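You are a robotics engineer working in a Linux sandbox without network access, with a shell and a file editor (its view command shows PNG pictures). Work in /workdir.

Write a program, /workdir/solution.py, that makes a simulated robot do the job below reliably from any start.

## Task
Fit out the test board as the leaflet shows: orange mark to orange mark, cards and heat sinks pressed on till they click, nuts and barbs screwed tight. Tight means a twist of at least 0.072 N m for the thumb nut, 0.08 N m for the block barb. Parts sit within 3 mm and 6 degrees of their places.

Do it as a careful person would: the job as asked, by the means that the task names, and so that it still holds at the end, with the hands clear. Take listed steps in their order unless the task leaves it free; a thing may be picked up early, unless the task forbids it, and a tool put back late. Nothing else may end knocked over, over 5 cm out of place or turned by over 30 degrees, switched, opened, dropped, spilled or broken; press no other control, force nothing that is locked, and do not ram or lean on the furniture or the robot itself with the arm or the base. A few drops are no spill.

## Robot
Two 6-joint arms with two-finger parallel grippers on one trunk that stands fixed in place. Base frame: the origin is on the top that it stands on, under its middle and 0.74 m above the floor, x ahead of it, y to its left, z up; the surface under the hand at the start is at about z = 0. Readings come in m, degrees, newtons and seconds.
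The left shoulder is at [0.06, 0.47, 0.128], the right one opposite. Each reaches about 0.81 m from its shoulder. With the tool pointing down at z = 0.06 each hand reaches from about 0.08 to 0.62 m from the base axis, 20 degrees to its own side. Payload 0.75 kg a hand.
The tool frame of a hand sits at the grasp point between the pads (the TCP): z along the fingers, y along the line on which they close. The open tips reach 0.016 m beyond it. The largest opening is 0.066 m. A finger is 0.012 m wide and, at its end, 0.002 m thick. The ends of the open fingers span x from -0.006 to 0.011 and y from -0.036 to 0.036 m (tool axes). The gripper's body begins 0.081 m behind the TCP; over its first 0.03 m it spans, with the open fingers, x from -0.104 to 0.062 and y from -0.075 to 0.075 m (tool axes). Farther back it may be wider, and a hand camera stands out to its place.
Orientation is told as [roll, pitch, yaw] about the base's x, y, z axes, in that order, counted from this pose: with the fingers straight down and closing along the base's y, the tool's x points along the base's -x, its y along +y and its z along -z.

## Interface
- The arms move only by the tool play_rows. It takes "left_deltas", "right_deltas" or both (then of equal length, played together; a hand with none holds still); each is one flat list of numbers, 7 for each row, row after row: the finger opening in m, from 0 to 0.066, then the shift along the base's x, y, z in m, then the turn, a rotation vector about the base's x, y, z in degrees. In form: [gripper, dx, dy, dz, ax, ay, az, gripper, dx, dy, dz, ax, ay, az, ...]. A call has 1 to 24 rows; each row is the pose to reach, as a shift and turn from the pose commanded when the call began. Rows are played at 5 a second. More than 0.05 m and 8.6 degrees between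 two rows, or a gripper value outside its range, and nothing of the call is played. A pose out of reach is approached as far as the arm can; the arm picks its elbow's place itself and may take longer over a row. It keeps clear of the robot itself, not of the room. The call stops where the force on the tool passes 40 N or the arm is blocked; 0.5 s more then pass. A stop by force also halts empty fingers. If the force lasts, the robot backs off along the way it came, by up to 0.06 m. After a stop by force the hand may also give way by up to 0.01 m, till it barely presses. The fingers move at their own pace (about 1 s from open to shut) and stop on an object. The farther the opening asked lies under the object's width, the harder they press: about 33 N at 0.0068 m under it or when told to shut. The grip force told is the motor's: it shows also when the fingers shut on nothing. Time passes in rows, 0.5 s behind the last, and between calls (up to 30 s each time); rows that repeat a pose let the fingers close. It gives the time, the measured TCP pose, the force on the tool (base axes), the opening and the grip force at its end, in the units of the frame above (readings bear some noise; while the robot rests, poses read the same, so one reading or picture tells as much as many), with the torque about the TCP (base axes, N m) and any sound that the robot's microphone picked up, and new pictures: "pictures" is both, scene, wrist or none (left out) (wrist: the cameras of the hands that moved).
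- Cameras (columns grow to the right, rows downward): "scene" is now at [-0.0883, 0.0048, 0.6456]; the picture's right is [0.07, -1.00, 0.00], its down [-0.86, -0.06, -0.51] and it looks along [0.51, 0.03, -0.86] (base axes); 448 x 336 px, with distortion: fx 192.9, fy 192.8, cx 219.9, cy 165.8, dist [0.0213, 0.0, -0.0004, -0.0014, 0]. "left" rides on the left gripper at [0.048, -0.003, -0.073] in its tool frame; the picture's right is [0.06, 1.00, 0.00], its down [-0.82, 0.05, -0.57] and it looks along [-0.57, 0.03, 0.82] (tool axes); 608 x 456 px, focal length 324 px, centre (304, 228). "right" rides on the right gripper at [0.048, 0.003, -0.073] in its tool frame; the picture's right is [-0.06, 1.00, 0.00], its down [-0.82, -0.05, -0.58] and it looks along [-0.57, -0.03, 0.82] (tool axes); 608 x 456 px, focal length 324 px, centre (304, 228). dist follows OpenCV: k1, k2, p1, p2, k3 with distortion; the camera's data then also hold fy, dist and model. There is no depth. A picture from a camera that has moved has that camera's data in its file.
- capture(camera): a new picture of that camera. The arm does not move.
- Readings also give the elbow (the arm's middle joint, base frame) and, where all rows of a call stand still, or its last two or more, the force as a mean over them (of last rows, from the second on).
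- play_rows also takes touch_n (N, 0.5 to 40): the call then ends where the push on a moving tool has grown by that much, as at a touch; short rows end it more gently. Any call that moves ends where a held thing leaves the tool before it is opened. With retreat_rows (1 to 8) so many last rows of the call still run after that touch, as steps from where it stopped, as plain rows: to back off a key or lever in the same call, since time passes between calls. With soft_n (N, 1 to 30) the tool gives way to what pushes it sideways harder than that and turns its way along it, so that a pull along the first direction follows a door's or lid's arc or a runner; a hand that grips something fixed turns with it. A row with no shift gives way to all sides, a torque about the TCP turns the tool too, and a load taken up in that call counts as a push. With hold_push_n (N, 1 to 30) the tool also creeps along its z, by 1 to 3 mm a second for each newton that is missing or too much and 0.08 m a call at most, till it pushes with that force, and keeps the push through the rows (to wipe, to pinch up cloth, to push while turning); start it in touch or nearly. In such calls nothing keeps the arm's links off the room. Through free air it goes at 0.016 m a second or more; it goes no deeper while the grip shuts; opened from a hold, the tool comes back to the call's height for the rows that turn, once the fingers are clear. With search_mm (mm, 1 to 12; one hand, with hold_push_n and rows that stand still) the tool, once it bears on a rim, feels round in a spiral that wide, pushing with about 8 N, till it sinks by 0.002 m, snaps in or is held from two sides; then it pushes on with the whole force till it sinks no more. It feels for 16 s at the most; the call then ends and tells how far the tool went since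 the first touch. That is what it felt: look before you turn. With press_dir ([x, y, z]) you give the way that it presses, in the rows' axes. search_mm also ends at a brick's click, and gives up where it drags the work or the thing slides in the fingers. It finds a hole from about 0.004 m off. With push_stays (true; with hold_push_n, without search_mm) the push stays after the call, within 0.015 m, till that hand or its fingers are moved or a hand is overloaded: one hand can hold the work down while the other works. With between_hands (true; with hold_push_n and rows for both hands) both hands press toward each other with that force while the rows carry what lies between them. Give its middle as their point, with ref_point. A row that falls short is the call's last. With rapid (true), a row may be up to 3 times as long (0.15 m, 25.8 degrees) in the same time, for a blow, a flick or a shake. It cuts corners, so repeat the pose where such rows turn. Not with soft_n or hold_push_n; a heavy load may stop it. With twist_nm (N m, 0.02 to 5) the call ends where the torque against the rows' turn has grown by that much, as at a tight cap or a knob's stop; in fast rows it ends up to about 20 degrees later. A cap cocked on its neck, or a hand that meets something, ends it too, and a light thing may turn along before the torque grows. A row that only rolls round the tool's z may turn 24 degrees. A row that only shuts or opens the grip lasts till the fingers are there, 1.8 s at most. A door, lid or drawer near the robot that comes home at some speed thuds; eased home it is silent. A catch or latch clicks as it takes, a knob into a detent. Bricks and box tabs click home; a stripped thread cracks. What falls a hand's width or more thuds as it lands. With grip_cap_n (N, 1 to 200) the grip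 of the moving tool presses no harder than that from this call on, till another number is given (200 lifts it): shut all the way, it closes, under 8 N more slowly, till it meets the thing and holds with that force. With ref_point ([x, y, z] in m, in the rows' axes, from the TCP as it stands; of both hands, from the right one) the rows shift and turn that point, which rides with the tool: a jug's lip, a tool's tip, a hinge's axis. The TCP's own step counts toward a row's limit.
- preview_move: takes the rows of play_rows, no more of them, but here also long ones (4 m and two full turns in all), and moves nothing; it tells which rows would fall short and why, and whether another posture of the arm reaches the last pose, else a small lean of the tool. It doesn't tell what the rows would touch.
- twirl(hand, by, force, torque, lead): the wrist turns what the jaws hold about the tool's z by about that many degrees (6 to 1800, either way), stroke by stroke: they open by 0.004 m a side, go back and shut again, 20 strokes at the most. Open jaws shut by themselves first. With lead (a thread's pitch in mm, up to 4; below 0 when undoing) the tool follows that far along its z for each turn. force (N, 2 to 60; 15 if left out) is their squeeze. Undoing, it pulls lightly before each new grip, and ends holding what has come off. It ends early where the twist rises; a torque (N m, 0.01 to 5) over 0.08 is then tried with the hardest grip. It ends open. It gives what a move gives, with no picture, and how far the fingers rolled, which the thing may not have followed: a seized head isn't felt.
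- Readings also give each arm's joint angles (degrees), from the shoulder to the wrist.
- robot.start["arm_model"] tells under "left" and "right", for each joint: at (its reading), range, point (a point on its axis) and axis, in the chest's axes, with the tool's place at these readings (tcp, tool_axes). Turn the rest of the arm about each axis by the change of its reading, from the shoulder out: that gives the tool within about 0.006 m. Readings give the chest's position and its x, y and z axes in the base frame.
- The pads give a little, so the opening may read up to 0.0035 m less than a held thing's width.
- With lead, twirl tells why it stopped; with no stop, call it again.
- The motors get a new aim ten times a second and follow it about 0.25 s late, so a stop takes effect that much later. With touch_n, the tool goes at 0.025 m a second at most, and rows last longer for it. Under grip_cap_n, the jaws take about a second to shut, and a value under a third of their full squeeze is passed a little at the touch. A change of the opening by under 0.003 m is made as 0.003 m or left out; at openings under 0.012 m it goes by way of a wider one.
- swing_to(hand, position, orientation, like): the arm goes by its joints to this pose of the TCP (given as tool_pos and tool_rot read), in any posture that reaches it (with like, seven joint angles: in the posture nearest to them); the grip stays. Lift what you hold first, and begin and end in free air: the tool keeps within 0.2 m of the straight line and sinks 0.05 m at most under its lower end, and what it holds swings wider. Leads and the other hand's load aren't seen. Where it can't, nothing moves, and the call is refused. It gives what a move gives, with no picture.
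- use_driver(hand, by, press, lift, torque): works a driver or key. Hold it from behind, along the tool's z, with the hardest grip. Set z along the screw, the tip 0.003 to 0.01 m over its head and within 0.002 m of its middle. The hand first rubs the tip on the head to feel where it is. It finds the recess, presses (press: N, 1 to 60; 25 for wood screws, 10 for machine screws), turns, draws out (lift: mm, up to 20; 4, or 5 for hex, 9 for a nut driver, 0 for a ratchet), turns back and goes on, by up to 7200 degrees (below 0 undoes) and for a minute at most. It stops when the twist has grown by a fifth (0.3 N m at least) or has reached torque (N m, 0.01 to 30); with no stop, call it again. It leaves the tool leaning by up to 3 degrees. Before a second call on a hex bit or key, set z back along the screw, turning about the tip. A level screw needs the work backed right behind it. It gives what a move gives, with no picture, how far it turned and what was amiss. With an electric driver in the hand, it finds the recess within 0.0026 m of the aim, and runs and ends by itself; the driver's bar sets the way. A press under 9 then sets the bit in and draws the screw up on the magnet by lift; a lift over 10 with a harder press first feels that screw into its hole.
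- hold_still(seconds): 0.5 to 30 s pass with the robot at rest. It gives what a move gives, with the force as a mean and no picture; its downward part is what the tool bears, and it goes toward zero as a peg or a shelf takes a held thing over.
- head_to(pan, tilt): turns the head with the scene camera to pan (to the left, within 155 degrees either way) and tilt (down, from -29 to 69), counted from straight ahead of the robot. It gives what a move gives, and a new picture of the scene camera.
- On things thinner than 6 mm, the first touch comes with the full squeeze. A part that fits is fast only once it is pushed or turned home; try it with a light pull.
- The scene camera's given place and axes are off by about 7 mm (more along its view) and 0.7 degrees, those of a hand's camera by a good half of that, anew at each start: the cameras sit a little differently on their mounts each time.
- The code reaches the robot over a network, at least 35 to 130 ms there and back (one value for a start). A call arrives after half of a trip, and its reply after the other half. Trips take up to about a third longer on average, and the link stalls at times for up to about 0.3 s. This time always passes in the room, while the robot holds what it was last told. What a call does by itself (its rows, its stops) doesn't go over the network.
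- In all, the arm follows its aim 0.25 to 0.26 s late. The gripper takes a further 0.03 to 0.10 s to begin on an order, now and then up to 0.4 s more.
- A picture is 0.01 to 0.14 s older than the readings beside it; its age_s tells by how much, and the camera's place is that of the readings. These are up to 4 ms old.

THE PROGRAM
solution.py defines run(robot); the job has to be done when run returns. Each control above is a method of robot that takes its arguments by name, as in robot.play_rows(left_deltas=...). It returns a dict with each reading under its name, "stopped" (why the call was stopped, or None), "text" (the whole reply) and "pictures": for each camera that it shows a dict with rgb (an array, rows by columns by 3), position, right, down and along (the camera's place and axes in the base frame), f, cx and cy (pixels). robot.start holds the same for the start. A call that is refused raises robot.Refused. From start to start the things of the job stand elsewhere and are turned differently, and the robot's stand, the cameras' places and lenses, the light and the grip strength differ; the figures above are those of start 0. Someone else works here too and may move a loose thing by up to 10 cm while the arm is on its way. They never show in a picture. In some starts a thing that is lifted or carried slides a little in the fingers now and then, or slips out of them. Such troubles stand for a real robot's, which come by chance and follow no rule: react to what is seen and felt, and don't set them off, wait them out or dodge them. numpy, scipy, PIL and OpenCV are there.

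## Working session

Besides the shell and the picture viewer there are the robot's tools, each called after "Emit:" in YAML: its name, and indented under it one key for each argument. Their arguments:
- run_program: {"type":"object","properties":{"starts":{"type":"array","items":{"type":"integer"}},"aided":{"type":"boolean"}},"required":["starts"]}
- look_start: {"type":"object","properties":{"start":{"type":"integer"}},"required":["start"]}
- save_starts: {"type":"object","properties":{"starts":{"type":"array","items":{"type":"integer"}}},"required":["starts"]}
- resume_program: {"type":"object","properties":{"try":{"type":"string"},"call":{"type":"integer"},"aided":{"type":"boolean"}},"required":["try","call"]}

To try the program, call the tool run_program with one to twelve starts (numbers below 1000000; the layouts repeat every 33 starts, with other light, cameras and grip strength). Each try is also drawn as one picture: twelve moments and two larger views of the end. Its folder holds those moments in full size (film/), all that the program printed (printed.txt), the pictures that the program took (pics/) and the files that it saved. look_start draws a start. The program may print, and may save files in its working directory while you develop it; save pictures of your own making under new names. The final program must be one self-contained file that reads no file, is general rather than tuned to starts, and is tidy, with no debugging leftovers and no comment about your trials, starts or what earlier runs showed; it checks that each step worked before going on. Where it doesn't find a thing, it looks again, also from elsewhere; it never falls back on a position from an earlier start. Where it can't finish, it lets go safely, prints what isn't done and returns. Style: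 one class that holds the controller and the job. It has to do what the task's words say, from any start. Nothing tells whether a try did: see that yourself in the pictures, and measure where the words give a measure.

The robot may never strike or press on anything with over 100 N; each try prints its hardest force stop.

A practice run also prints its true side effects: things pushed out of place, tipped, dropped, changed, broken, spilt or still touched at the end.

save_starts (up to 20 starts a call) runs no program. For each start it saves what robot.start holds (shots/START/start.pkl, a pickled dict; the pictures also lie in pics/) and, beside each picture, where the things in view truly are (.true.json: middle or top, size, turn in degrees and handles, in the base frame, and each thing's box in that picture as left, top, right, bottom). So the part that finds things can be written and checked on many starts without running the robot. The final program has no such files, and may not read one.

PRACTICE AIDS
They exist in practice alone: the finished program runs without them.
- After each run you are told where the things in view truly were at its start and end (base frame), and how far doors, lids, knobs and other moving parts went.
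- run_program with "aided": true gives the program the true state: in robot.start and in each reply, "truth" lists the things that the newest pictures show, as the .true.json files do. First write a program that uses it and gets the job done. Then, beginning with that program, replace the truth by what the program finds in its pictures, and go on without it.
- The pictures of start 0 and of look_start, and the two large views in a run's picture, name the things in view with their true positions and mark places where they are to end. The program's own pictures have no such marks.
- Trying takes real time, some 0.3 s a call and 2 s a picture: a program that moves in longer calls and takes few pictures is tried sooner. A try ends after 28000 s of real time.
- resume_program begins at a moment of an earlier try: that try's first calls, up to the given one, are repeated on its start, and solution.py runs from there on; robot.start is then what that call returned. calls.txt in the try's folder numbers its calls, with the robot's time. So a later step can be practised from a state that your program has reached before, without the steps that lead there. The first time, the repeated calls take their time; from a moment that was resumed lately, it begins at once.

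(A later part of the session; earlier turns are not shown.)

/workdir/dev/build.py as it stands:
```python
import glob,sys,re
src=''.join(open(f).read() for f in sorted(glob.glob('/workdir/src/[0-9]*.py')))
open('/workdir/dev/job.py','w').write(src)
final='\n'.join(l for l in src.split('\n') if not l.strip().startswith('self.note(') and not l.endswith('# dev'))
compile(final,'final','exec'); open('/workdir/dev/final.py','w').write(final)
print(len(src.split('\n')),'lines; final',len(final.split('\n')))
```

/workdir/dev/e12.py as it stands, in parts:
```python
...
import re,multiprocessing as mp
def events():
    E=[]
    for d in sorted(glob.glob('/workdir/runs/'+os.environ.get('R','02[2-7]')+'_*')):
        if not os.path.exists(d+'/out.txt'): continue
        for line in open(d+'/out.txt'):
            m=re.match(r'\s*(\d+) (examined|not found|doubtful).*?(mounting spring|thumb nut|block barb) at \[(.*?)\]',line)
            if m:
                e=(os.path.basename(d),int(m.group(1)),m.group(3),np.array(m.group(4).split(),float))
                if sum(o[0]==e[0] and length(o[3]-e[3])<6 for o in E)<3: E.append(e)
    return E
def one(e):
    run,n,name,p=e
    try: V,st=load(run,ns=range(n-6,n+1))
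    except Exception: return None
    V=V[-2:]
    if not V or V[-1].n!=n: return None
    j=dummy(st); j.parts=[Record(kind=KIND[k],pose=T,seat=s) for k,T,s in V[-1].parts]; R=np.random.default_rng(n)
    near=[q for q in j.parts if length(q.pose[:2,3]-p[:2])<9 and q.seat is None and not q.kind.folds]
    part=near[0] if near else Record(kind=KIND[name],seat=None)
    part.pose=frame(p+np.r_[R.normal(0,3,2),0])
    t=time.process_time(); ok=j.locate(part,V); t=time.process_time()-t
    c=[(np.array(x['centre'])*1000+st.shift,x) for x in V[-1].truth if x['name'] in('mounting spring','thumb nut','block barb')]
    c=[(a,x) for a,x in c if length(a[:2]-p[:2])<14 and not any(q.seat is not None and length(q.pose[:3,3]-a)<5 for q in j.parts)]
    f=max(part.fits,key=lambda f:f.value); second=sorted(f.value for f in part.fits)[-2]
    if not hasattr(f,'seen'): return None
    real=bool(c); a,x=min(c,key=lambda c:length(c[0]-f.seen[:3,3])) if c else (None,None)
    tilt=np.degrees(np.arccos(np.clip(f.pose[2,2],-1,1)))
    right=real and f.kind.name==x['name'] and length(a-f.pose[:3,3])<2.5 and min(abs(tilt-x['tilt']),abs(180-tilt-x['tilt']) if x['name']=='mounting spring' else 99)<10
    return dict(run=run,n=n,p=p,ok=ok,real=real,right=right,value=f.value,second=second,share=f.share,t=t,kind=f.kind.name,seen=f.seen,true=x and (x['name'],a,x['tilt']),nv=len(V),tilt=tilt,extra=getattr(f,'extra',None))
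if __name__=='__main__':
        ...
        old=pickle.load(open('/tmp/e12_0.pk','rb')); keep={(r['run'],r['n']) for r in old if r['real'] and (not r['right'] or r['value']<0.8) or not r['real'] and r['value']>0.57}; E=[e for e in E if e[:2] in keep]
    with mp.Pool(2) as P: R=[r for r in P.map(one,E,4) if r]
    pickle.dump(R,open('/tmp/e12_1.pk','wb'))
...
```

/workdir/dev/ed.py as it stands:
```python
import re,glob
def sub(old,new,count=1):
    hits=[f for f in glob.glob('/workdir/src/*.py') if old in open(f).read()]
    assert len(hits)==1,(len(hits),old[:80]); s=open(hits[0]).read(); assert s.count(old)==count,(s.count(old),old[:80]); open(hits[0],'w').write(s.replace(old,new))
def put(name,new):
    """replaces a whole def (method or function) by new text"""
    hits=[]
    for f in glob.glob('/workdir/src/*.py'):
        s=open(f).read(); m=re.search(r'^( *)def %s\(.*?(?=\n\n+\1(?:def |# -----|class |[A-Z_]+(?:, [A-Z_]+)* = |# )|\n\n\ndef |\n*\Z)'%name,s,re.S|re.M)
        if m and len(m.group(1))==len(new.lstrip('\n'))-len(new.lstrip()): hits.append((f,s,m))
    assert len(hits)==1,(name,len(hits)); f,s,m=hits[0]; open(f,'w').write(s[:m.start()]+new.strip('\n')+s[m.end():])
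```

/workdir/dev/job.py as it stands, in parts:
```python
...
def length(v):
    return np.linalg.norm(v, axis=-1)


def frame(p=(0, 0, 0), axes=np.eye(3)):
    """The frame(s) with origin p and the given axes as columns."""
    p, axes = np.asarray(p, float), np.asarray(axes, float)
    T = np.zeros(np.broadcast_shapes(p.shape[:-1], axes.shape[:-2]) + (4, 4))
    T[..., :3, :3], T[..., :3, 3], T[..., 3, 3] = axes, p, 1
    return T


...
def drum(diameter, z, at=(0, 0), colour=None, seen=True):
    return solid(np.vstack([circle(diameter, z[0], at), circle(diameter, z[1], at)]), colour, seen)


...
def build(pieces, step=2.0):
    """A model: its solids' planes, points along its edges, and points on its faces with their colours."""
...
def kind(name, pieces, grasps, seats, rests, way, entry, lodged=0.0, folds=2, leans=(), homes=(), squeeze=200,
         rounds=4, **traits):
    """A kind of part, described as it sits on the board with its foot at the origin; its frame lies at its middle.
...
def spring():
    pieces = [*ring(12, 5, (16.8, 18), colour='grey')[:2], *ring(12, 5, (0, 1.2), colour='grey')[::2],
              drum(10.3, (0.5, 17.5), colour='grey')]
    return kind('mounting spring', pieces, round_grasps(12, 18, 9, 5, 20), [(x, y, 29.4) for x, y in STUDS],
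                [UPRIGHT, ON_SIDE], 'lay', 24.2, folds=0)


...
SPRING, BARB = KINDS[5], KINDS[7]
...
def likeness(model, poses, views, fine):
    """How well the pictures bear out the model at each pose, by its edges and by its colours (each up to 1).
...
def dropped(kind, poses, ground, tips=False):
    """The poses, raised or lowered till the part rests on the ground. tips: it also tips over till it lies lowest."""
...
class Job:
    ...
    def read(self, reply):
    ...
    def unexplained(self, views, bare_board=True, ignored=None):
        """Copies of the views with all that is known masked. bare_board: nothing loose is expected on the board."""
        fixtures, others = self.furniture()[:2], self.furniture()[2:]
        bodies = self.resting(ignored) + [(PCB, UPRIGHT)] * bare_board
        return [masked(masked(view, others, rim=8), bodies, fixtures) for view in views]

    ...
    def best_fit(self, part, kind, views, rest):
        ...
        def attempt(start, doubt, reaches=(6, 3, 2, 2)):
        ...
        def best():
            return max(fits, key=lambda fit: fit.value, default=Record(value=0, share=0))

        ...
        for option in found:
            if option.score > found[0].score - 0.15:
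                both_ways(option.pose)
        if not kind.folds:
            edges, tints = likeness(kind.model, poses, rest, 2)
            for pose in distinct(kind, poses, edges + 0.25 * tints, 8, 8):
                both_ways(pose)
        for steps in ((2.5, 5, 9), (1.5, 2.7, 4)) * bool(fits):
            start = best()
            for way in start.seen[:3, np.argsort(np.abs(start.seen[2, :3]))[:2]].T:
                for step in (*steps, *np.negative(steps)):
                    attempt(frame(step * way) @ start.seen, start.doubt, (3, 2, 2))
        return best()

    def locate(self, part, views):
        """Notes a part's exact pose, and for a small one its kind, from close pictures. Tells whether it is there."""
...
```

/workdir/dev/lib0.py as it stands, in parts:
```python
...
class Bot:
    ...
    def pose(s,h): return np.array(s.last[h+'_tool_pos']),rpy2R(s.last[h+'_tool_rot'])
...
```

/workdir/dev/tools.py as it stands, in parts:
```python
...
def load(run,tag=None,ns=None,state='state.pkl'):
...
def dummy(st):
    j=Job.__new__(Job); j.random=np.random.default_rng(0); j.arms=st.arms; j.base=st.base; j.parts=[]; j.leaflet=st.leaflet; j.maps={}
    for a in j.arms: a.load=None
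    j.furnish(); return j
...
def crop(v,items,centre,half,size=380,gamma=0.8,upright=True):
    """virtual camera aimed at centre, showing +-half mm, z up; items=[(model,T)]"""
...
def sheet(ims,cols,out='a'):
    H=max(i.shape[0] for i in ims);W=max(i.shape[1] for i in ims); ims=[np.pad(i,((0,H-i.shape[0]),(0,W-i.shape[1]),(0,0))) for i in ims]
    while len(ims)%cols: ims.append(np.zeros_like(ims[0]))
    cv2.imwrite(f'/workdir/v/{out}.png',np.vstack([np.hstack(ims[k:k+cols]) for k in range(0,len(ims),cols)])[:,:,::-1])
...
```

```bash
cd /workdir/dev; grep -n -E "doubtful|missing|search|=====" ../runs/028_start36/out.txt | cut -c1-210 | head -70; cat e4.py
```

```text
1:  96 doubtful True square heat sink at [224.7 284.6   7.6] up [ 0. -0.  1.] true [225. 284.   8.] yaw -157.0 tilt 0 1.16
2: 100 doubtful True mounting spring at [ 114.5 -225.     9. ] up [0. 0. 1.] true [ 115. -225.    9.] yaw -132.0 tilt 0 1.08 0.79 0.35
3: 104 doubtful True mounting spring at [-141.7 -306.4    9. ] up [0. 0. 1.] true [-141. -306.    9.] yaw 175.0 tilt 0 1.00 0.86 0.40
4: 109 doubtful True block barb at [-187.4   45.     9.7] up [-1. -0. -0.] true [-188.   45.   10.] yaw -92.0 tilt 90 0.43 0.50 0.80
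5: 114 doubtful True block barb at [-211.9 -151.6    9.7] up [-1.  0.  0.] true [-212. -151.   10.] yaw -163.0 tilt 90 0.49 0.63 0.85
6: 118 doubtful True thumb nut at [  86.9 -141.7    8.8] up [-1. -0.  0.] true [ 169. -208.    8.] yaw -101.0 tilt 0 0.66 0.70 0.38
7: 122 doubtful False mounting spring at [ -80.4 -174.     5.8] up [-0.99 -0.13  0.03] true [  86. -147.    6.] yaw 175.0 tilt 90 0.40 0.38 0.22
8: 126 doubtful False thumb nut at [ -89.4 -128.4   11.2] up [ 1.   -0.06 -0.06] true [-162.  -92.    8.] yaw -62.0 tilt 0 0.53 0.48 0.29
9: 130 doubtful False thumb nut at [169.2 209.1  29.1] up [0.97 0.13 0.22] true [ 169. -208.    8.] yaw -101.0 tilt 0 0.39 0.40 0.22
10: 135 doubtful False mounting spring at [135.8 152.2   6.3] up [ 0.96 -0.19 -0.21] true [  86. -147.    6.] yaw 175.0 tilt 90 0.38 0.39 0.21
11: 139 doubtful False thumb nut at [  61.3 -347.2   12.8] up [0.04 0.09 1.  ] true [-112. -361.    8.] yaw -36.0 tilt 0 0.44 0.39 0.22
12: 144 doubtful False thumb nut at [ 144.  -135.    12.9] up [ 0.97 -0.13 -0.19] true [ 169. -208.    8.] yaw -101.0 tilt 0 0.50 0.53 0.31
13: 149 doubtful False mounting spring at [-86.4 135.2  13.6] up [-0.12  0.08  0.99] true [  86. -147.    6.] yaw 175.0 tilt 90 0.53 0.56 0.28
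14: 154 doubtful False block barb at [ -39.4 -206.2   12.4] up [-0.99 -0.1  -0.11] true [-212. -151.   10.] yaw -163.0 tilt 90 0.34 0.38 0.36
15: 158 doubtful False block barb at [ -59.2 -265.4   17.7] up [-1.   -0.07 -0.04] true [-212. -151.   10.] yaw -163.0 tilt 90 0.31 0.36 0.37
16: 162 doubtful False block barb at [ -58.5 -321.3   21.8] up [0.13 0.09 0.99] true [-212. -151.   10.] yaw -163.0 tilt 90 0.39 0.43 0.44
17: 166 doubtful False mounting spring at [175.7 221.4   4.3] up [-0.98 -0.01  0.18] true [  86. -147.    6.] yaw 175.0 tilt 90 0.38 0.39 0.21
18:missing [('mounting spring', 1)] t None
19:===== processor t 343.7
48:===== long heat sink t 423.4
97:===== square heat sink t 540.1
127:===== narrow heat sink t 593.5
237:===== water block t 918.3
259:===== mounting spring t 965.2
261:     search mounting spring [0. 0. 0.]
262: 631 doubtful False mounting spring at [ 57.9 -24.8  22.1] up [-0.1   0.35  0.93] true [  86. -147.    6.] yaw 175.0 tilt 90 0.39 0.37 0.29
263: 638 doubtful False mounting spring at [-16.9 -55.4  19.5] up [0.99 0.1  0.08] true [  86. -147.    6.] yaw 175.0 tilt 90 0.51 0.46 0.30
264: 643 doubtful False mounting spring at [37.6 68.  22.4] up [ 0.24 -0.12  0.96]  0.42 0.39 0.22
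265: 650 doubtful False mounting spring at [-11.1 -97.1  31.4] up [-0.04  0.16  0.99] true [  86. -147.    6.] yaw 175.0 tilt 90 0.43 0.36 0.28
266: 655 doubtful False mounting spring at [-76.  116.1  26. ] up [-0.17  0.08  0.98] true [  86. -147.    6.] yaw 175.0 tilt 90 0.44 0.47 0.29
267: 659 doubtful False mounting spring at [-46.2  72.3  34.5] up [-0.15 -0.07  0.99] true [  86. -147.    6.] yaw 175.0 tilt 90 0.39 0.32 0.25
268: 663 doubtful False mounting spring at [121.5  29.2  22.8] up [0.23 0.08 0.97] true [  86. -147.    6.] yaw 175.0 tilt 90 0.34 0.36 0.27
269: 670 doubtful False mounting spring at [-41.1 -25.8  22.2] up [0.27 0.14 0.95] true [  86. -147.    6.] yaw 175.0 tilt 90 0.49 0.43 0.22
270: 675 doubtful False mounting spring at [-46.1  70.7  22.9] up [-0.05 -0.17  0.98] true [  86. -147.    6.] yaw 175.0 tilt 90 0.46 0.39 0.24
271: 682 doubtful False mounting spring at [-88.4 -61.3  40.1] up [ 1.   -0.07 -0.01] true [  86. -147.    6.] yaw 175.0 tilt 90 0.38 0.46 0.24
272: 687 doubtful False mounting spring at [112.9  70.8  19.2] up [ 0.95 -0.24 -0.2 ] true [  86. -147.    6.] yaw 175.0 tilt 90 0.44 0.33 0.33
273: 691 doubtful False mounting spring at [107.8   3.6  20.3] up [-0.97  0.22 -0.03] true [  86. -147.    6.] yaw 175.0 tilt 90 0.38 0.44 0.34
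274: 758 doubtful False mounting spring at [-141.6 -295.3    4.9] up [ 0.37 -0.14  0.92] true [-141. -306.    9.] yaw 175.0 tilt 0 0.48 0.47 0.24
275: 762 doubtful False mounting spring at [150.7 131.4   8.2] up [ 1.   -0.05  0.04] true [-230. -114.    9.] yaw -72.0 tilt 0 0.48 0.50 0.30
276: 769 doubtful False thumb nut at [  81.3 -154.7    6.3] up [-0.11  0.1   0.99] true [-162.  -92.    8.] yaw -62.0 tilt 0 0.52 0.59 0.31
277: 769 doubtful False thumb nut at [-350.  -412.    10.2] up [-0.92  0.29 -0.25] true [-112. -361.    8.] yaw -36.0 tilt 0 0.04 0.04 0.04
278: 775 doubtful False block barb at [ -57. -310.   25.] up [-0.01 -0.01  1.  ] true [-212. -151.   10.] yaw -163.0 tilt 90 0.40 0.36 0.55
279: 781 doubtful False block barb at [ -49.7 -208.    28.4] up [-0.33 -0.04  0.94] true [-212. -151.   10.] yaw -163.0 tilt 90 0.30 0.36 0.36
280: 787 doubtful False mounting spring at [ -79.6 -136.3    7.9] up [ 0.9  -0.31  0.32] true [-230. -114.    9.] yaw -72.0 tilt 0 0.50 0.47 0.26
281: 854 doubtful False mounting spring at [-74.7 121.1  21.5] up [0.99 0.04 0.14] true [-230. -114.    9.] yaw -72.0 tilt 0 0.50 0.46 0.28
282: 858 doubtful False mounting spring at [-83.4 300.   24.1] up [0.99 0.16 0.02] true [-230. -114.    9.] yaw -72.0 tilt 0 0.40 0.37 0.23
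288:    def add(s,kind): s.t_add=s.t; print('=====',kind.name,'t',s.t); s.mark(); return super().add(kind)
291:    self.goes_through(self.search, kind)
296:  File "/workdir/dev/x_base.py", line 79, in search
297:    def search(s,kind): print('     search',kind.name,s.missed_at.round()); return super().search(kind)
299:  File "/workdir/dev/job.py", line 1829, in search
"""benchmark of identify on the views of start_up"""
import sys,re; sys.path.insert(0,'/workdir/dev')
from tools import *
import job
ims=[]
def first_views(run):
    at=sorted(glob.glob(f'/workdir/runs/{run}/w/at*.pk'),key=lambda f:int(os.path.basename(f)[2:-3]))
    n=int(os.path.basename(at[0])[2:-3]) if at else 10**5
    V,st=load(run,ns=range(n+1)); T={}
    for v in V:
        for x in v.truth:
            if x['name'] in KIND: T[(x['name'],*np.round(np.array(x['centre'])*200))]=(x['name'],np.array(x['centre'])*1000+st.shift,x)
    TT=[]
    for t in T.values():
        if not any(t[0]==u[0] and length(t[1]-u[1])<8 for u in TT): TT.append(t)
    return V,st,TT
if __name__=='__main__':
  for run in sys.argv[1:]:
    V,st,T=first_views(run); j=dummy(st); j.blanks=[]; t=time.process_time(); D=j.identify(V,TABLE,True)
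    if D and D[0].kind.folds:
        j.parts+=D
        D=j.identify(V,TABLE,True)
    print(run,len(V),'views',len(j.parts),'found',len(T),'true','%.0fs'%(time.process_time()-t),'doubtful',''.join('T' if any(length(c-d.pose[:3,3])<14 for n,c,_ in T) else 'f' for d in D))
    for p in j.parts:
        if not any(n==p.kind.name and length(c-p.pose[:3,3])<14 for n,c,_ in T): print('   FALSE',p.kind.name,p.pose[:3,3].round(),'%.2f'%p.score,[(n,length(c-p.pose[:3,3]).round()) for n,c,_ in T if length(c-p.pose[:3,3])<30])
    for n,c,x in T:
        if not any(n==p.kind.name and length(c-p.pose[:3,3])<14 for p in j.parts) and not any(length(c-p.pose[:3,3])<14 for p in D):
            near=sorted([v for v in V if unhidden(v,c[None],v.blockers)[0]],key=lambda v:length(v.pose[:3,3]-c))
            print('   MISSED',n,c.round(),x.get('tilt'),'views at',[int(length(v.pose[:3,3]-c)) for v in near][:6]); ims+=[crop(v,[],c,35,160) for v in near[:2]]
  if ims: sheet(ims[:60],10)
```

```bash
cd /workdir/dev; awk '$1>=150 && $1<=225 || /Setback|take /' ../runs/027_start5/out.txt | sed -n 1,22p | cut -c1-200; echo; grep -n -A12 "^ 217 " ../runs/028_start38/out.txt | cut -c1-200;  sed -n 127,236p ../runs/028_start36/out.txt | grep -E "examined|take|Setback|arrived" | cut -c1-190
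```

```text
     take processor right 0 lean 11 w 32.2 fits True
Setback: no grasp gets the long heat sink fitted.
 154 examined 0.46 [0.0 0.0 -1.0 | 0.0 0.0 0.0] inf left 0 long heat sink at [-228.5  150.5    6.6] up [0.01 0.   1.  ] true [-228.  151.    7.] yaw -60.0 tilt 0 1.02
 158 examined 0.60 [0.0 0.0 -0.5 | 0.0 0.0 0.0] inf left 0 narrow heat sink at [-218.7  272.4    7.1] up [ 1.  0. -0.] true [-219.  273.    7.] yaw -48.0 tilt 90 1.15
Setback: no grasp gets the long heat sink fitted.
 164 examined 0.50 [0.0 0.0 -0.9 | 0.0 0.0 0.0] inf left 0 long heat sink at [-228.5  150.4    6.8] up [ 0.01 -0.01  1.  ] true [-228.  151.    7.] yaw -60.0 tilt 0 1.05
 168 examined 0.52 [0.0 0.0 -0.4 | 0.0 0.0 0.0] inf left 0 narrow heat sink at [-218.6  272.5    7. ] up [-1.   -0.   -0.01] true [-219.  273.    7.] yaw -48.0 tilt 90 1.06
Setback: no grasp gets the long heat sink fitted.
 174 examined 0.47 [0.0 0.0 0.2 | 0.0 0.0 0.0] inf left 0 long heat sink at [-228.2  150.6    6.8] up [-0.   -0.01  1.  ] true [-228.  151.    7.] yaw -60.0 tilt 0 0.99
 178 examined 0.64 [0.0 0.0 -0.1 | 0.0 0.0 0.0] inf left 0 narrow heat sink at [-218.5  272.5    7. ] up [ 1.    0.   -0.01] true [-219.  273.    7.] yaw -48.0 tilt 90 1.20
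Setback: no grasp gets the long heat sink fitted.
 184 examined 0.49 [0.0 0.0 0.6 | 0.0 0.0 0.0] inf left 0 long heat sink at [-228.1  150.7    6.8] up [-0.01 -0.01  1.  ] true [-228.  151.    7.] yaw -60.0 tilt 0 1.04
 188 examined 0.52 [0.0 0.0 -1.6 | 0.0 0.0 0.0] inf left 0 narrow heat sink at [-218.7  272.7    7.3] up [1.   0.   0.03] true [-219.  273.    7.] yaw -48.0 tilt 90 1.07
Setback: no grasp gets the long heat sink fitted.
 194 examined 0.45 [0.0 0.0 -0.9 | 0.0 0.0 0.0] inf left 0 long heat sink at [-228.6  150.6    7. ] up [-0.02 -0.01  1.  ] true [-228.  151.    7.] yaw -60.0 tilt 0 1.01
 198 examined 0.66 [0.0 0.0 -1.1 | 0.0 0.0 0.0] inf left 0 narrow heat sink at [-218.6  272.5    7.1] up [1.   0.   0.01] true [-219.  273.    7.] yaw -48.0 tilt 90 1.21
Setback: no grasp gets the long heat sink fitted.
 204 examined 0.48 [0.0 0.0 -1.4 | 0.0 0.0 0.0] inf left 0 long heat sink at [-228.8  150.5    7.5] up [0.09 0.   1.  ] true [-228.  151.    7.] yaw -60.0 tilt 0 1.03
 208 examined 0.64 [0.0 0.0 -0.2 | 0.0 0.0 0.0] inf left 0 narrow heat sink at [-218.5  272.4    7. ] up [ 1.    0.   -0.01] true [-219.  273.    7.] yaw -48.0 tilt 90 1.20
Setback: no grasp gets the long heat sink fitted.
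 214 examined 0.52 [0.0 0.0 -0.6 | 0.0 0.0 0.0] inf left 0 long heat sink at [-228.4  150.4    6.8] up [-0.03  0.    1.  ] true [-228.  151.    7.] yaw -60.0 tilt 0 1.03
 218 examined 0.67 [0.0 0.0 0.2 | 0.0 0.0 0.0] inf left 0 narrow heat sink at [-218.4  272.6    7. ] up [ 1.    0.   -0.01] true [-219.  273.    7.] yaw -48.0 tilt 90 1.22

68: 217 examined 0.75 [0.0 0.0 0.9 | 0.0 0.0 0.0] 0.51 right long heat sink at [ 114.5 -283.9    6.6] up [-0. -0.  1.] true [ 115. -284.    7.] yaw 154.0 tilt 0 1.28
69-     take long heat sink right 7 lean 15 w 22 fits True
70- 220 stand-off [0.2 0.0 -0.5 | 0.4 -0.4 -0.0] 0.65  
71- 222 arrived [-0.4 0.4 0.2 | 0.2 -0.4 -0.3]  
72- 222 settled [-0.4 0.4 0.2 | 0.2 -0.4 -0.3]  
73- 224 closed -1.30 32.70  
74- 226   other [0.1 0.0 0.1 | 0.0 -0.4 0.0] 1.30 1.31 0.53 0.54  
75- 226 grip [-0.7 -0.1 -0.2 | -0.8 -1.3 -0.6] 0.54 [-1.1 -0.1 -0.5 | -0.8 -1.1 -0.6] False  
76-saved w/at226.pk 226 calls 783 s real 53.0 s cpu, t None
77- 231   other [0.6 0.5 -2.1 | -3.4 -3.3 -1.3] 0.71 0.76 0.44 0.51  
78- 231 grip [-0.2 0.1 -0.4 | -1.1 1.1 -0.4] 0.51 [-1.3 0.0 -0.9 | -2.0 0.1 -0.9] True  
79- 234   other [-0.5 -0.6 -5.9 | 5.3 17.7 -0.1] 0.37 0.54 0.29 0.54  
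80- 234 grip [0.0 -0.0 0.3 | 0.1 -0.8 0.0] 0.54 [-1.2 -0.0 -0.6 | -1.8 -0.7 -0.9] True  
 348 examined 0.53 [0.0 0.0 -0.4 | 0.0 0.0 0.0] 22.23 left narrow heat sink at [-175.6  100.2    7. ] up [1. 0. 0.] true [-175.  100.    7.] yaw -176.0 tilt 90 1.02
     take narrow heat sink left IMPROVISED skew 0 span 22 lean 30 w 20 fits False
 353 arrived [0.2 -0.3 -0.1 | -0.1 0.1 0.3]  
 370 examined 0.52 [0.0 0.0 -0.1 | 0.0 0.0 0.0] 13.19 left narrow heat sink at [ -9.9 371.1   7. ] up [-1. -0.  0.] true [ -9. 371.   7.] yaw -56.0 tilt 90 1.04
     take narrow heat sink left IMPROVISED skew 1 span 22 lean 27 w 20 fits False
 375 arrived [0.2 0.6 -0.4 | 0.3 0.2 0.1]  
 392 examined 0.53 [0.0 0.0 0.4 | 0.0 0.0 0.0] 5.84 left narrow heat sink at [-169.6  108.6    7.1] up [ 1. -0.  0.] true [-170.  108.    7.] yaw 64.0 tilt 90 1.09
     take narrow heat sink left 41 lean 38 w 48 fits False
 397 arrived [-5.1 3.1 -1.7 | 1.0 0.3 -0.3]  
Setback: the fingers do not get around the narrow heat sink.
 405 examined 0.44 [0.0 0.0 -0.3 | 0.0 0.0 0.0] 6.24 left narrow heat sink at [-169.7  108.5    7. ] up [ 1. -0.  0.] true [-170.  108.    7.] yaw 64.0 tilt 90 0.96
     take narrow heat sink left 41 lean 38 w 48 fits False
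 410 arrived [-4.6 4.0 -2.3 | 1.0 0.4 -0.2]  
Setback: the fingers do not get around the narrow heat sink.
 418 examined 0.58 [0.0 0.0 -0.1 | 0.0 0.0 0.0] 6.68 left narrow heat sink at [-169.5  108.3    7. ] up [ 1. -0.  0.] true [-170.  108.    7.] yaw 64.0 tilt 90 1.13
     take narrow heat sink left 41 lean 38 w 48 fits False
 423 arrived [-4.6 3.2 -3.3 | 0.9 0.5 -0.3]  
Setback: the fingers do not get around the narrow heat sink.
 431 examined 0.47 [0.0 0.0 0.4 | 0.0 0.0 0.0] 11.59 left narrow heat sink at [-169.7  108.4    7. ] up [ 1. -0. -0.] true [-170.  108.    7.] yaw 64.0 tilt 90 1.01
     take narrow heat sink left 41 lean 38 w 48 fits False
 436 arrived [-4.6 3.1 -2.5 | 0.8 0.4 -0.2]  
Setback: the fingers do not get around the narrow heat sink.
 444 examined 0.50 [0.0 0.0 0.3 | 0.0 0.0 0.0] 6.61 left narrow heat sink at [-169.6  108.4    7. ] up [ 1. -0.  0.] true [-170.  108.    7.] yaw 64.0 tilt 90 1.05
     take narrow heat sink left 41 lean 38 w 48 fits False
 449 arrived [-4.8 3.5 -2.9 | 1.1 0.4 -0.2]  
Setback: the fingers do not get around the narrow heat sink.
 457 examined 0.43 [0.0 0.0 0.0 | 0.0 0.0 0.0] 7.47 left narrow heat sink at [-169.8  108.4    7. ] up [-1.  0.  0.] true [-170.  108.    7.] yaw 64.0 tilt 90 0.99
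     take narrow heat sink left 34 lean 38 w 48 fits False
 462 arrived [-5.6 2.8 -1.7 | 1.3 0.1 -0.0]  
Setback: the fingers do not get around the narrow heat sink.
 470 examined 0.55 [0.0 0.0 -0.4 | 0.0 0.0 0.0] 7.48 left narrow heat sink at [-169.8  108.5    6.9] up [ 1.   -0.   -0.01] true [-170.  108.    7.] yaw 64.0 tilt 90 1.10
     take narrow heat sink left 41 lean 38 w 48 fits False
 475 arrived [-4.9 3.6 -2.3 | 1.0 0.4 -0.2]  
Setback: the fingers do not get around the narrow heat sink.
 483 examined 0.60 [0.0 0.0 -0.2 | 0.0 0.0 0.0] 7.31 left narrow heat sink at [-169.8  108.7    7. ] up [ 1.   -0.   -0.01] true [-170.  108.    7.] yaw 64.0 tilt 90 1.19
     take narrow heat sink left 41 lean 39 w 48 fits False
 488 arrived [-5.8 3.3 -1.8 | 1.2 0.2 -0.2]  
Setback: the fingers do not get around the narrow heat sink.
 496 examined 0.47 [0.0 0.0 -0.3 | 0.0 0.0 0.0] 6.55 left narrow heat sink at [-170.   108.6    7. ] up [ 1.    0.   -0.01] true [-170.  108.    7.] yaw 64.0 tilt 90 0.99
     take narrow heat sink left 41 lean 38 w 48 fits False
 501 arrived [-5.2 3.6 -1.6 | 1.1 0.5 -0.4]  
Setback: the fingers do not get around the narrow heat sink.
 509 examined 0.56 [0.0 0.0 -0.3 | 0.0 0.0 0.0] 8.37 left narrow heat sink at [-169.7  108.4    7. ] up [1. 0. 0.] true [-170.  108.    7.] yaw 64.0 tilt 90 1.10
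     take narrow heat sink left IMPROVISED skew 0 span 50 lean 36 w 48 fits False
 514 arrived [-3.7 2.6 -2.2 | 0.6 0.2 -0.2]  
Setback: no clear way for the left arm.
 539 examined 0.65 [0.0 0.0 1.5 | 0.0 0.0 0.0] 1.15 left narrow heat sink at [-11.2 362.4  10.1] up [0. 0. 1.] true [-11. 362.  10.] yaw -57.0 tilt 0 1.20
     take narrow heat sink left 1 lean 0 w 14 fits True
 544 arrived [-0.5 0.2 0.3 | -0.1 -0.3 0.2]  
```

```bash
cd /workdir/dev; cat > /tmp/x.py <<'E'
from ed import *
sub("""            start = best()
            for way in start.seen[:3, np.argsort(np.abs(start.seen[2, :3]))[:2]].T:
                for step in (*steps, *np.negative(steps)):
                    attempt(frame(step * way) @ start.seen, start.doubt, (3, 2, 2))
""","""            doubt, start = best().doubt, best().seen
            start = dropped(kind, start[None], ground)[0] if doubt is flat else start
            for way in start[:3, np.argsort(np.abs(start[2, :3]))[:2]].T:
                for step in (*steps, *np.negative(steps)):
                    attempt(frame(step * way) @ start, doubt, (3, 2, 2))
""")
E
PYTHONPATH=. python3 /tmp/x.py; python3 build.py; cat > /tmp/b.py <<'E'
from tools import *
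ims=[]
for run,n in (('028_start36',118),('028_start36',769)):
    V,st=load(run,ns=range(n-6,n+1)); V=V[-2:]
    j=dummy(st); j.parts=[Record(kind=KIND[k],pose=T,seat=s,failures=0) for k,T,s in V[-1].parts]; p=np.array([86,-147,6.])
    j.parts=[q for q in j.parts if length(q.pose[:3,3]-p)>12]
    part=Record(kind=SPRING,pose=frame(p+(0,4,0)),seat=None,failures=0); print(j.locate(part,V),[(f.kind.name,round(f.value,2),round(f.share,2),f.seen[:3,3].round(1),f.seen[:3,2].round(1)) for f in part.fits])
    ims+=[crop(v,[(SPRING.model,part.fits[0].seen)],p,22,320) for v in V]+[crop(v,[],p,22,320) for v in V]
sheet(ims,4)
E
./py /tmp/b.py; K='long' R='02[78]_start(5|38)' ; R='028_start38' K=long ./py e16.py;  R='027_start5' K=long ./py e16.py; ./py /tmp/b.py >/dev/null
```

```text
2564 lines; final 2541
False [('mounting spring', np.float64(0.64), np.float64(0.41), array([  86.1, -147. ,    5.9]), array([-0.1, -1. , -0. ])), ('thumb nut', np.float64(0.7), np.float64(0.35), array([  85.7, -142. ,    7.8]), array([0., 1., 0.])), ('block barb', np.float64(0.38), np.float64(0.27), array([  87.8, -143.2,   10.8]), array([-0., -1., -0.]))]
True [('mounting spring', np.float64(0.68), np.float64(0.42), array([  86.2, -147. ,    5.8]), array([0.1, 1. , 0. ])), ('thumb nut', np.float64(0.72), np.float64(0.37), array([  85.7, -146.4,    8.3]), array([-0., -1.,  0.])), ('block barb', np.float64(0.35), np.float64(0.26), array([  87.4, -148.3,   14.2]), array([0.1, 0.1, 1. ]))]
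0 bad of 0 cpu nan
0 bad of 0 cpu nan
numpy/_core/fromnumeric.py:3860: RuntimeWarning: Mean of empty slice.
  return _methods._mean(a, axis=axis, dtype=dtype,
numpy/_core/_methods.py:144: RuntimeWarning: invalid value encountered in scalar divide
  ret = ret.dtype.type(ret / rcount)
numpy/_core/fromnumeric.py:3860: RuntimeWarning: Mean of empty slice.
  return _methods._mean(a, axis=axis, dtype=dtype,
numpy/_core/_methods.py:144: RuntimeWarning: invalid value encountered in scalar divide
  ret = ret.dtype.type(ret / rcount)
```

View /workdir/v/a.png

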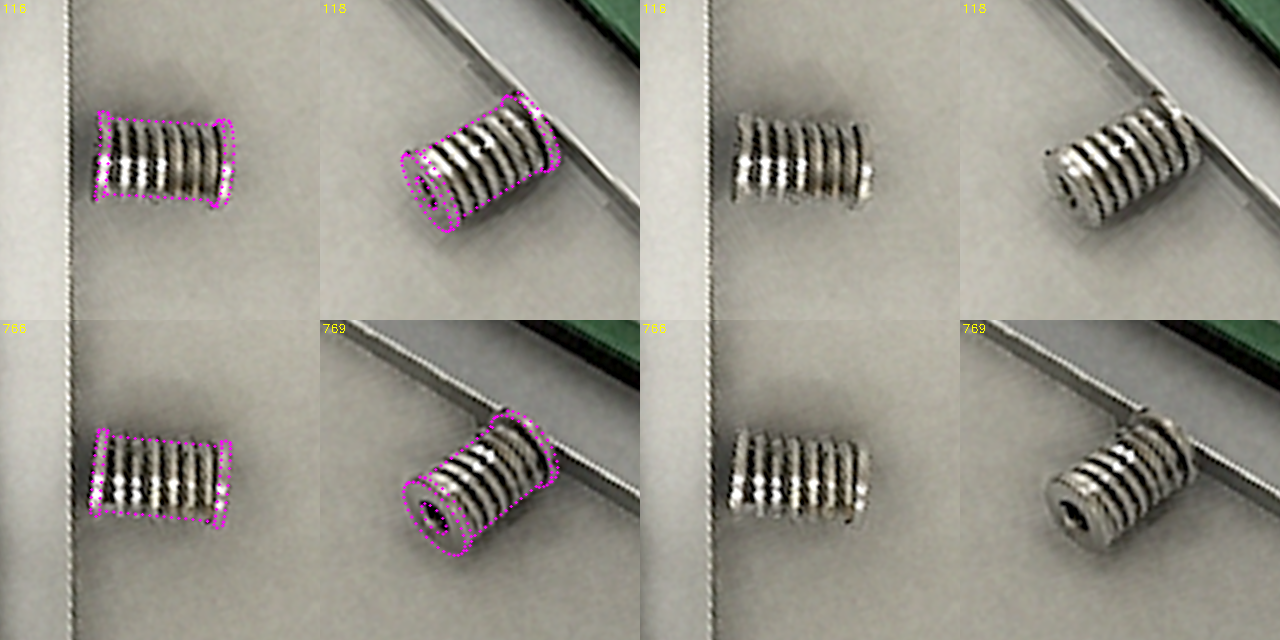

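```bash
cd /workdir/dev; ls -la /tmp/e12_*.pk; python3 - <<'E'
import re
s=open('e12.py').read()
s=s.replace("j.parts=[Record(kind=KIND[k],pose=T,seat=s) for k,T,s in V[-1].parts]","j.parts=[Record(kind=KIND[k],pose=T,seat=s,failures=0) for k,T,s in V[-1].parts]").replace("Record(kind=KIND[name],seat=None)","Record(kind=KIND[name],seat=None,failures=0)")
s=s.replace("'02[2-7]'","'02[2-9]'")
s=s.replace("    with mp.Pool(2)","""    if os.environ.get('SUB'):
        keep=pickle.load(open('/tmp/e12_sub.pk','rb')); E=[e for e in E if e[:2] in keep]
    print(len(E),'events',flush=True)
    with mp.Pool(2)""")
s=s.replace("t=t,kind=f.kind.name","vals=[f.value for f in part.fits],t=t,kind=f.kind.name")
open('e12.py','w').write(s)
E
cat > /tmp/b.py <<'E'
from e12 import *
old=pickle.load(open('/tmp/e12_0.pk','rb')); E=events(); print(len(old),len(E)); rnd=np.random.default_rng(0)
keep={(r['run'],r['n']) for r in old if r['real'] and r['true'][0]=='mounting spring' and (r['true'][2]>10 or r['value']<0.85 or rnd.random()<0.1) or not r['real'] and (r['value']>0.55 or rnd.random()<0.1) or r['real'] and r['true'][0]=='thumb nut' and (r['true'][2]>10 and rnd.random()<0.4 or r['value']-r['second']<0.15)}
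keep|={e[:2] for e in E if e[0]=='028_start36' and e[1] in (118,769,149,638,787,854)}
for d in glob.glob('/workdir/runs/028_*'):
    for line in open(d+'/out.txt'):
        m=re.match(r'\s*(\d+) (examined|not found|doubtful).*?mounting spring at.*tilt [4-9]\d',line)
        if m and 'False' not in line: keep.add((os.path.basename(d),int(m.group(1))))
print(len(keep)); pickle.dump(keep,open('/tmp/e12_sub.pk','wb'))
E
./py /tmp/b.py; time SUB=1 ./py e12.py; cp /tmp/e12_1.pk /tmp/e12_base.pk
```

```text
-rw-r--r-- 1 agent agent 235179 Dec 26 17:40 /tmp/e12_0.pk
-rw-r--r-- 1 agent agent  40782 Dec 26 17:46 /tmp/e12_1.pk
510 780
105
107 events
right 17 [0.67 0.69 0.71 0.75 0.86] false 84 [0.54 0.64 0.65 0.67 0.69] wrong 6 cpu 4.9
022_start4 140 -- real block barb 0.46 0.37 0.25 [ -62.6 -321.7   23. ] tilt 177 ('mounting spring', array([ -84., -301.,   13.]), 0) 2 None
026_start1 529 -- real mounting spring 0.59 0.56 0.31 [179.  -89.6   7.3] tilt 85 ('thumb nut', array([178., -93.,   8.]), 90) 2 None
027_start11 818 -- real thumb nut 0.67 0.59 0.32 [-109.3   57.8    8.8] tilt 90 ('thumb nut', array([-109.,   58.,    8.]), 90) 2 None
027_start20 249 -- real thumb nut 0.43 0.42 0.17 [  12.5 -142.3    8.8] tilt 90 ('thumb nut', array([  14., -162.,    8.]), 0) 2 None
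027_start20 286 ok FALSE mounting spring 0.63 0.57 0.27 [ 122.7 -112.3   34.3] tilt 90 None 2 None
027_start20 678 ok FALSE thumb nut 0.69 0.65 0.40 [ 117.4 -110.    39.4] tilt 97 None 2 None
027_start20 824 -- real mounting spring 0.37 0.35 0.24 [ -16.8 -248.6   29.3] tilt 5 ('mounting spring', array([ -11., -247.,   13.]), 0) 2 None
028_start36 118 ok real thumb nut 0.70 0.63 0.34 [  86.9 -141.7    9.2] tilt 90 ('mounting spring', array([  86., -147.,    6.]), 90) 2 None
028_start36 769 -- real thumb nut 0.62 0.52 0.29 [  92.6 -145.8   22.4] tilt 90 ('mounting spring', array([  86., -147.,    6.]), 90) 2 None
real	4m35.358s
user	8m48.448s
sys	0m2.045s
```

```bash
cd /workdir/dev; cat > /tmp/b.py <<'E'
from e12 import *
old=pickle.load(open('/tmp/e12_0.pk','rb')); base=pickle.load(open('/tmp/e12_base.pk','rb')); rnd=np.random.default_rng(0)
print([(r['run'],r['n'],round(r['value'],2),round(r['second'],2)) for r in old if r['real'] and r['true'][0]=='mounting spring' and r['true'][2]>10])
keep={(r['run'],r['n']) for r in base if r['real'] and r['value']>0.5 or not r['real'] and r['vals'][0]>0.56}
keep|={(r['run'],r['n']) for r in old if r['right'] and rnd.random()<0.04}
print(len(keep)); pickle.dump(keep,open('/tmp/e12_sub.pk','wb'))
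E
./py /tmp/b.py; cat > /tmp/x.py <<'E'
from ed import *
sub("""              drum(10.3, (0.5, 17.5), colour='grey')]""","""              drum(10, (0.5, 17.5), colour='grey'), *[drum(10.6, (z, z + 1.2), colour='grey', seen=0.6) for z in (4.6, 8.4, 12.2)]]""")
E
PYTHONPATH=. python3 /tmp/x.py; python3 build.py; time SUB=1 ./py e12.py; cat > cmp12.py <<'E'
from tools import *
new=pickle.load(open('/tmp/e12_1.pk','rb')); old={(r['run'],r['n']):r for r in pickle.load(open('/tmp/e12_0.pk','rb'))+pickle.load(open('/tmp/e12_base.pk','rb'))}
for r in sorted(new,key=lambda r:(r['real'],r['true'] and (r['true'][0],r['true'][2]) or ('',0))):
    o=old[r['run'],r['n']]; print(r['run'],r['n'],r['true'] and (r['true'][0],r['true'][2]),np.round(o.get('vals',[o['value'],o['second']]),2),'->',np.round(r['vals'],2),r['right'],r['true'] and (r['seen'][:3,3]-r['true'][1]).round(1))
E
./py cmp12.py
```

```text
[]
53
2564 lines; final 2541
54 events
right 25 [0.67 0.69 0.72 0.74 0.86] false 26 [0.58 0.63 0.65 0.67 0.69] wrong 3 cpu 3.9
022_start0 223 ok real thumb nut 0.82 0.78 0.39 [-153.4  -60.7    9.6] tilt 180 ('mounting spring', array([-153.,  -61.,    9.]), 0) 2 None
026_start1 529 -- real mounting spring 0.57 0.56 0.25 [169.7 -91.6  23.6] tilt 7 ('thumb nut', array([178., -93.,   8.]), 90) 2 None
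027_start11 818 -- real thumb nut 0.67 0.61 0.32 [-109.3   57.8    8.8] tilt 90 ('thumb nut', array([-109.,   58.,    8.]), 90) 2 None
027_start20 678 ok FALSE thumb nut 0.69 0.62 0.40 [ 117.4 -110.    39.4] tilt 97 None 2 None
028_start36 769 -- real thumb nut 0.62 0.53 0.29 [  92.6 -145.8   22.4] tilt 90 ('mounting spring', array([  86., -147.,    6.]), 90) 2 None
022_start0 312 None [0.61 0.58 0.26] -> [0.49 0.58 0.26] False None
026_start1 356 None [0.64 0.52 0.32] -> [0.45 0.52 0.32] False None
026_start1 538 None [0.64 0.62 0.32] -> [0.54 0.62 0.32] False None
026_start1 734 None [0.58 0.53 0.28] -> [0.51 0.53 0.28] False None
026_start1 797 None [0.65 0.6  0.28] -> [0.59 0.6  0.28] False None
026_start1 892 None [0.59 0.53 0.3 ] -> [0.6  0.53 0.3 ] False None
026_start1 1422 None [0.64 0.55 0.26] -> [0.6  0.55 0.26] False None
026_start1 1431 None [0.58 0.48 0.29] -> [0.59 0.48 0.29] False None
026_start1 1591 None [0.63 0.63 0.38] -> [0.63 0.63 0.38] False None
026_start1 1667 None [0.57 0.58 0.31] -> [0.45 0.58 0.31] False None
026_start1 1671 None [0.59 0.6  0.32] -> [0.5  0.6  0.32] False None
026_start1 1709 None [0.65 0.58 0.33] -> [0.53 0.58 0.33] False None
026_start1 1769 None [0.59 0.58 0.33] -> [0.47 0.58 0.33] False None
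027_start20 97 None [0.59 0.54 0.24] -> [0.58 0.54 0.24] False None
027_start20 281 None [0.56 0.66 0.33] -> [0.62 0.66 0.33] False None
027_start20 286 None [0.63 0.57 0.33] -> [0.56 0.57 0.33] False None
027_start20 672 None [0.68 0.6  0.33] -> [0.57 0.6  0.33] False None
027_start20 678 None [0.65 0.69 0.33] -> [0.62 0.69 0.33] False None
027_start20 816 None [0.59 0.49 0.28] -> [0.57 0.49 0.28] False None
027_start20 828 None [0.59 0.55 0.28] -> [0.55 0.55 0.28] False None
027_start20 832 None [0.59 0.55 0.31] -> [0.54 0.55 0.31] False None
027_start20 854 None [0.58 0.44 0.28] -> [0.47 0.44 0.28] False None
027_start20 858 None [0.6  0.52 0.34] -> [0.6  0.52 0.34] False None
027_start20 862 None [0.61 0.58 0.35] -> [0.51 0.58 0.35] False None
027_start20 882 None [0.62 0.56 0.49] -> [0.53 0.56 0.49] False None
028_start36 769 None [0.04 0.04 0.04] -> [0.04 0.04 0.04] False None
027_start2 1201 ('block barb', 0) [1.07 0.48] -> [0.51 0.63 1.07] True [0.2 0.1 0.3]
022_start7 202 ('block barb', 90) [0.86 0.46] -> [0.44 0.56 0.86] True [ 0.4  0.4 -0.3]
022_start0 223 ('mounting spring', 0) [0.87 0.82 0.34] -> [0.78 0.82 0.34] False [-0.4  0.3  0.6]
022_start1 273 ('mounting spring', 0) [1.12 0.85] -> [1.04 0.85 0.3 ] True [ 0.1 -0.2  0.1]
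027_start11 415 ('mounting spring', 0) [0.84 0.44 0.27] -> [0.79 0.44 0.27] True [ 0.2 -0.1  0.6]
027_start11 445 ('mounting spring', 0) [1.01 0.71 0.36] -> [0.97 0.71 0.36] True [0.3 0.5 0.1]
027_start11 478 ('mounting spring', 0) [1.1  0.88 0.38] -> [1.03 0.88 0.38] True [0.4 0.  0.4]
027_start2 479 ('mounting spring', 0) [1.11 0.82 0.33] -> [0.95 0.82 0.33] True [ 0.4  0.7 -0.4]
027_start6 605 ('mounting spring', 0) [1.01 0.76 0.31] -> [0.91 0.76 0.31] True [-0.2 -0.3 -0.2]
027_start8 500 ('mounting spring', 0) [0.97 0.48] -> [0.84 0.72 0.26] True [0.2 0.3 0. ]
028_start36 118 ('mounting spring', 90) [0.63 0.7  0.37] -> [0.73 0.7  0.37] True [ 0.2 -0.1 -0.3]
028_start36 769 ('mounting spring', 90) [0.04 0.04 0.04] -> [0.53 0.62 0.3 ] False [ 6.6  1.2 16.4]
028_start62 103 ('mounting spring', 90) [0.87 0.72 0.35] -> [0.89 0.72 0.35] True [ 0.1 -0.1 -0.8]
028_start62 451 ('mounting spring', 90) [0.76 0.64 0.33] -> [0.83 0.64 0.33] True [-0.2 -0.6 -1.4]
028_start62 475 ('mounting spring', 90) [0.86 0.63 0.32] -> [0.8  0.63 0.32] True [-0.3 -2.  -0.9]
022_start0 453 ('thumb nut', 0) [0.97 0.55] -> [0.56 0.97 0.35] True [ 0.2  0.1 -0.1]
022_start12 99 ('thumb nut', 0) [0.98 0.43] -> [0.49 0.99 0.43] True [-0.4  0.5 -1.2]
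022_start0 100 ('thumb nut', 90) [0.59 0.77 0.29] -> [0.6  0.77 0.29] True [0.  0.4 0.3]
022_start0 276 ('thumb nut', 90) [0.6  0.72 0.29] -> [0.6  0.72 0.29] True [-0.   0.4  0.2]
022_start0 448 ('thumb nut', 90) [0.63 0.77 0.31] -> [0.56 0.77 0.31] True [-0.1  0.5  0.3]
024_start1 183 ('thumb nut', 90) [0.62 0.88 0.3 ] -> [0.63 0.88 0.3 ] True [ 0.2 -0.5  0.5]
024_start1 189 ('thumb nut', 90) [0.64 0.83 0.32] -> [0.62 0.83 0.32] True [ 0.1 -0.5  0.6]
024_start1 195 ('thumb nut', 90) [0.61 0.91 0.32] -> [0.59 0.91 0.32] True [ 0.2 -0.4  0.4]
026_start1 529 ('thumb nut', 90) [0.59 0.56 0.33] -> [0.57 0.56 0.33] False [-8.3  1.4 15.6]
027_start11 818 ('thumb nut', 90) [0.59 0.67 0.29] -> [0.61 0.67 0.29] True [-0.3 -0.2  0.8]
027_start23 959 ('thumb nut', 90) [0.77 0.59] -> [0.61 0.77 0.3 ] True [0.8 0.5 0.2]
027_start23 993 ('thumb nut', 90) [0.71 0.76 0.28] -> [0.64 0.76 0.28] True [-0.2 -0.1 -0.6]
027_start23 1015 ('thumb nut', 90) [0.9  0.68] -> [0.57 0.91 0.33] True [ 0.4 -0.3 -0. ]
real	1m53.400s
user	3m37.199s
sys	0m0.657s
```

```bash
cd /workdir/dev; cat > /tmp/x.py <<'E'
from ed import *
sub("""              drum(10, (0.5, 17.5), colour='grey'), *[drum(10.6, (z, z + 1.2), colour='grey', seen=0.6) for z in (4.6, 8.4, 12.2)]]""","""              drum(10.3, (0.5, 17.5), colour='grey')]""")
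E
PYTHONPATH=. python3 /tmp/x.py; python3 build.py; python3 - <<'E'
s=open('e12.py').read()
s=s.replace("extra=getattr(f,'extra',None)","extra=[likeness(COIL,part.fits[0].seen[None],j.unexplained(V,False,part),k)[0][0].round(2) for k in (0,1)] if hasattr(part.fits[0],'seen') else None")
s=s.replace("def events():","COIL=build([drum(10,(-8,8),colour='grey',seen=False),*[drum(10.6,(z,z+1.2)) for z in np.arange(-6.6,6,2.4)]],1)\ndef events():")
open('e12.py','w').write(s)
s=open('cmp12.py').read().replace("r['right'],","r['right'],np.array(r['extra']),"); open('cmp12.py','w').write(s)
E
time SUB=1 ./py e12.py | head -2; ./py cmp12.py | sed 's/\[[^]]*\] -> //'
```

```text
2564 lines; final 2541
54 events
right 25 [0.67 0.69 0.73 0.76 0.87] false 26 [0.6  0.66 0.67 0.68 0.69] wrong 3 cpu 3.0
022_start0 312 None [0.61 0.58 0.26] False [ 0.04 -0.01] None
026_start1 356 None [0.64 0.52 0.32] False [-0.17 -0.2 ] None
026_start1 538 None [0.64 0.62 0.32] False [-0.13 -0.16] None
026_start1 734 None [0.58 0.53 0.28] False [0.09 0.06] None
026_start1 797 None [0.65 0.6  0.28] False [-0.1  -0.19] None
026_start1 892 None [0.59 0.53 0.3 ] False [0.23 0.17] None
026_start1 1422 None [0.64 0.55 0.26] False [-0.02 -0.05] None
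026_start1 1431 None [0.58 0.48 0.29] False [0.14 0.17] None
026_start1 1591 None [0.63 0.63 0.38] False [-0.04 -0.06] None
026_start1 1667 None [0.57 0.58 0.31] False [-0.08 -0.07] None
026_start1 1671 None [0.59 0.6  0.32] False [-0.06 -0.02] None
026_start1 1709 None [0.65 0.58 0.33] False [-0.07 -0.05] None
026_start1 1769 None [0.59 0.58 0.33] False [-0.18 -0.09] None
027_start20 97 None [0.59 0.54 0.24] False [0.17 0.23] None
027_start20 281 None [0.56 0.66 0.33] False [0.11 0.15] None
027_start20 286 None [0.63 0.57 0.33] False [-0.31 -0.3 ] None
027_start20 672 None [0.68 0.6  0.33] False [-0.14 -0.19] None
027_start20 678 None [0.65 0.69 0.33] False [0.1 0.2] None
027_start20 816 None [0.59 0.49 0.28] False [-0.24 -0.24] None
027_start20 828 None [0.59 0.55 0.28] False [-0.18 -0.18] None
027_start20 832 None [0.59 0.55 0.31] False [0.05 0.04] None
027_start20 854 None [0.58 0.44 0.28] False [-0.23 -0.19] None
027_start20 858 None [0.6  0.52 0.34] False [-0.14 -0.2 ] None
027_start20 862 None [0.61 0.58 0.35] False [-0.17 -0.17] None
027_start20 882 None [0.62 0.56 0.49] False [0. 0.] None
028_start36 769 None [0.04 0.04 0.04] False [0. 0.] None
027_start2 1201 ('block barb', 0) [0.53 0.63 1.07] True [0.29 0.23] [0.2 0.1 0.3]
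022_start7 202 ('block barb', 90) [0.45 0.56 0.86] True [0.05 0.04] [ 0.4  0.4 -0.3]
022_start0 223 ('mounting spring', 0) [0.87 0.82 0.34] True [0.26 0.29] [-0.3  0.3  0. ]
022_start1 273 ('mounting spring', 0) [1.12 0.85 0.3 ] True [0.39 0.43] [ 0.2 -0.2  0.1]
027_start11 415 ('mounting spring', 0) [0.84 0.44 0.27] True [0.22 0.31] [ 0.1 -0.1  0.6]
027_start11 445 ('mounting spring', 0) [1.01 0.71 0.36] True [0.38 0.31] [ 0.3  0.5 -0.1]
027_start11 478 ('mounting spring', 0) [1.1  0.88 0.38] True [0.45 0.45] [0.4 0.  0.4]
027_start2 479 ('mounting spring', 0) [1.11 0.82 0.33] True [0.22 0.27] [ 0.4  0.7 -0.4]
027_start6 605 ('mounting spring', 0) [1.01 0.76 0.31] True [0.27 0.29] [-0.3 -0.5 -0.5]
027_start8 500 ('mounting spring', 0) [0.97 0.72 0.26] True [0.09 0.1 ] [0.3 0.2 0.1]
028_start36 118 ('mounting spring', 90) [0.63 0.7  0.37] False [0.24 0.24] [0.9 5.3 3.2]
028_start36 769 ('mounting spring', 90) [0.52 0.62 0.3 ] False [0.21 0.24] [ 6.6  1.2 16.4]
028_start62 103 ('mounting spring', 90) [0.87 0.72 0.35] True [0.19 0.21] [ 0.1 -0.  -0.8]
028_start62 451 ('mounting spring', 90) [0.76 0.64 0.33] True [0.22 0.27] [-0.2 -0.6 -1.4]
028_start62 475 ('mounting spring', 90) [0.86 0.63 0.32] True [0.17 0.18] [-0.3 -2.  -0.8]
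022_start0 453 ('thumb nut', 0) [0.55 0.97 0.35] True [0.14 0.13] [ 0.2  0.1 -0.1]
022_start12 99 ('thumb nut', 0) [0.53 0.99 0.43] True [-0.06 -0.08] [-0.4  0.5 -1.2]
022_start0 100 ('thumb nut', 90) [0.59 0.77 0.29] True [-0.15 -0.15] [0.  0.4 0.3]
022_start0 276 ('thumb nut', 90) [0.6  0.72 0.29] True [-0.26 -0.26] [-0.   0.4  0.2]
022_start0 448 ('thumb nut', 90) [0.63 0.77 0.31] True [-0.22 -0.2 ] [-0.1  0.5  0.3]
024_start1 183 ('thumb nut', 90) [0.62 0.88 0.3 ] True [-0.25 -0.24] [ 0.2 -0.5  0.5]
024_start1 189 ('thumb nut', 90) [0.64 0.83 0.32] True [-0.27 -0.27] [ 0.1 -0.5  0.6]
024_start1 195 ('thumb nut', 90) [0.61 0.91 0.32] True [-0.2  -0.19] [ 0.2 -0.4  0.4]
026_start1 529 ('thumb nut', 90) [0.59 0.56 0.33] False [-0.25 -0.26] [ 1.   3.4 -0.7]
027_start11 818 ('thumb nut', 90) [0.59 0.67 0.29] True [-0.03  0.02] [-0.3 -0.2  0.8]
027_start23 959 ('thumb nut', 90) [0.6  0.77 0.3 ] True [0.06 0.08] [0.8 0.5 0.2]
027_start23 993 ('thumb nut', 90) [0.71 0.76 0.28] True [-0.46 -0.47] [-0.2 -0.1 -0.6]
027_start23 1015 ('thumb nut', 90) [0.68 0.91 0.33] True [-0.26 -0.26] [ 0.4 -0.3 -0. ]
real	1m31.123s
user	2m55.643s
sys	0m0.643s
```

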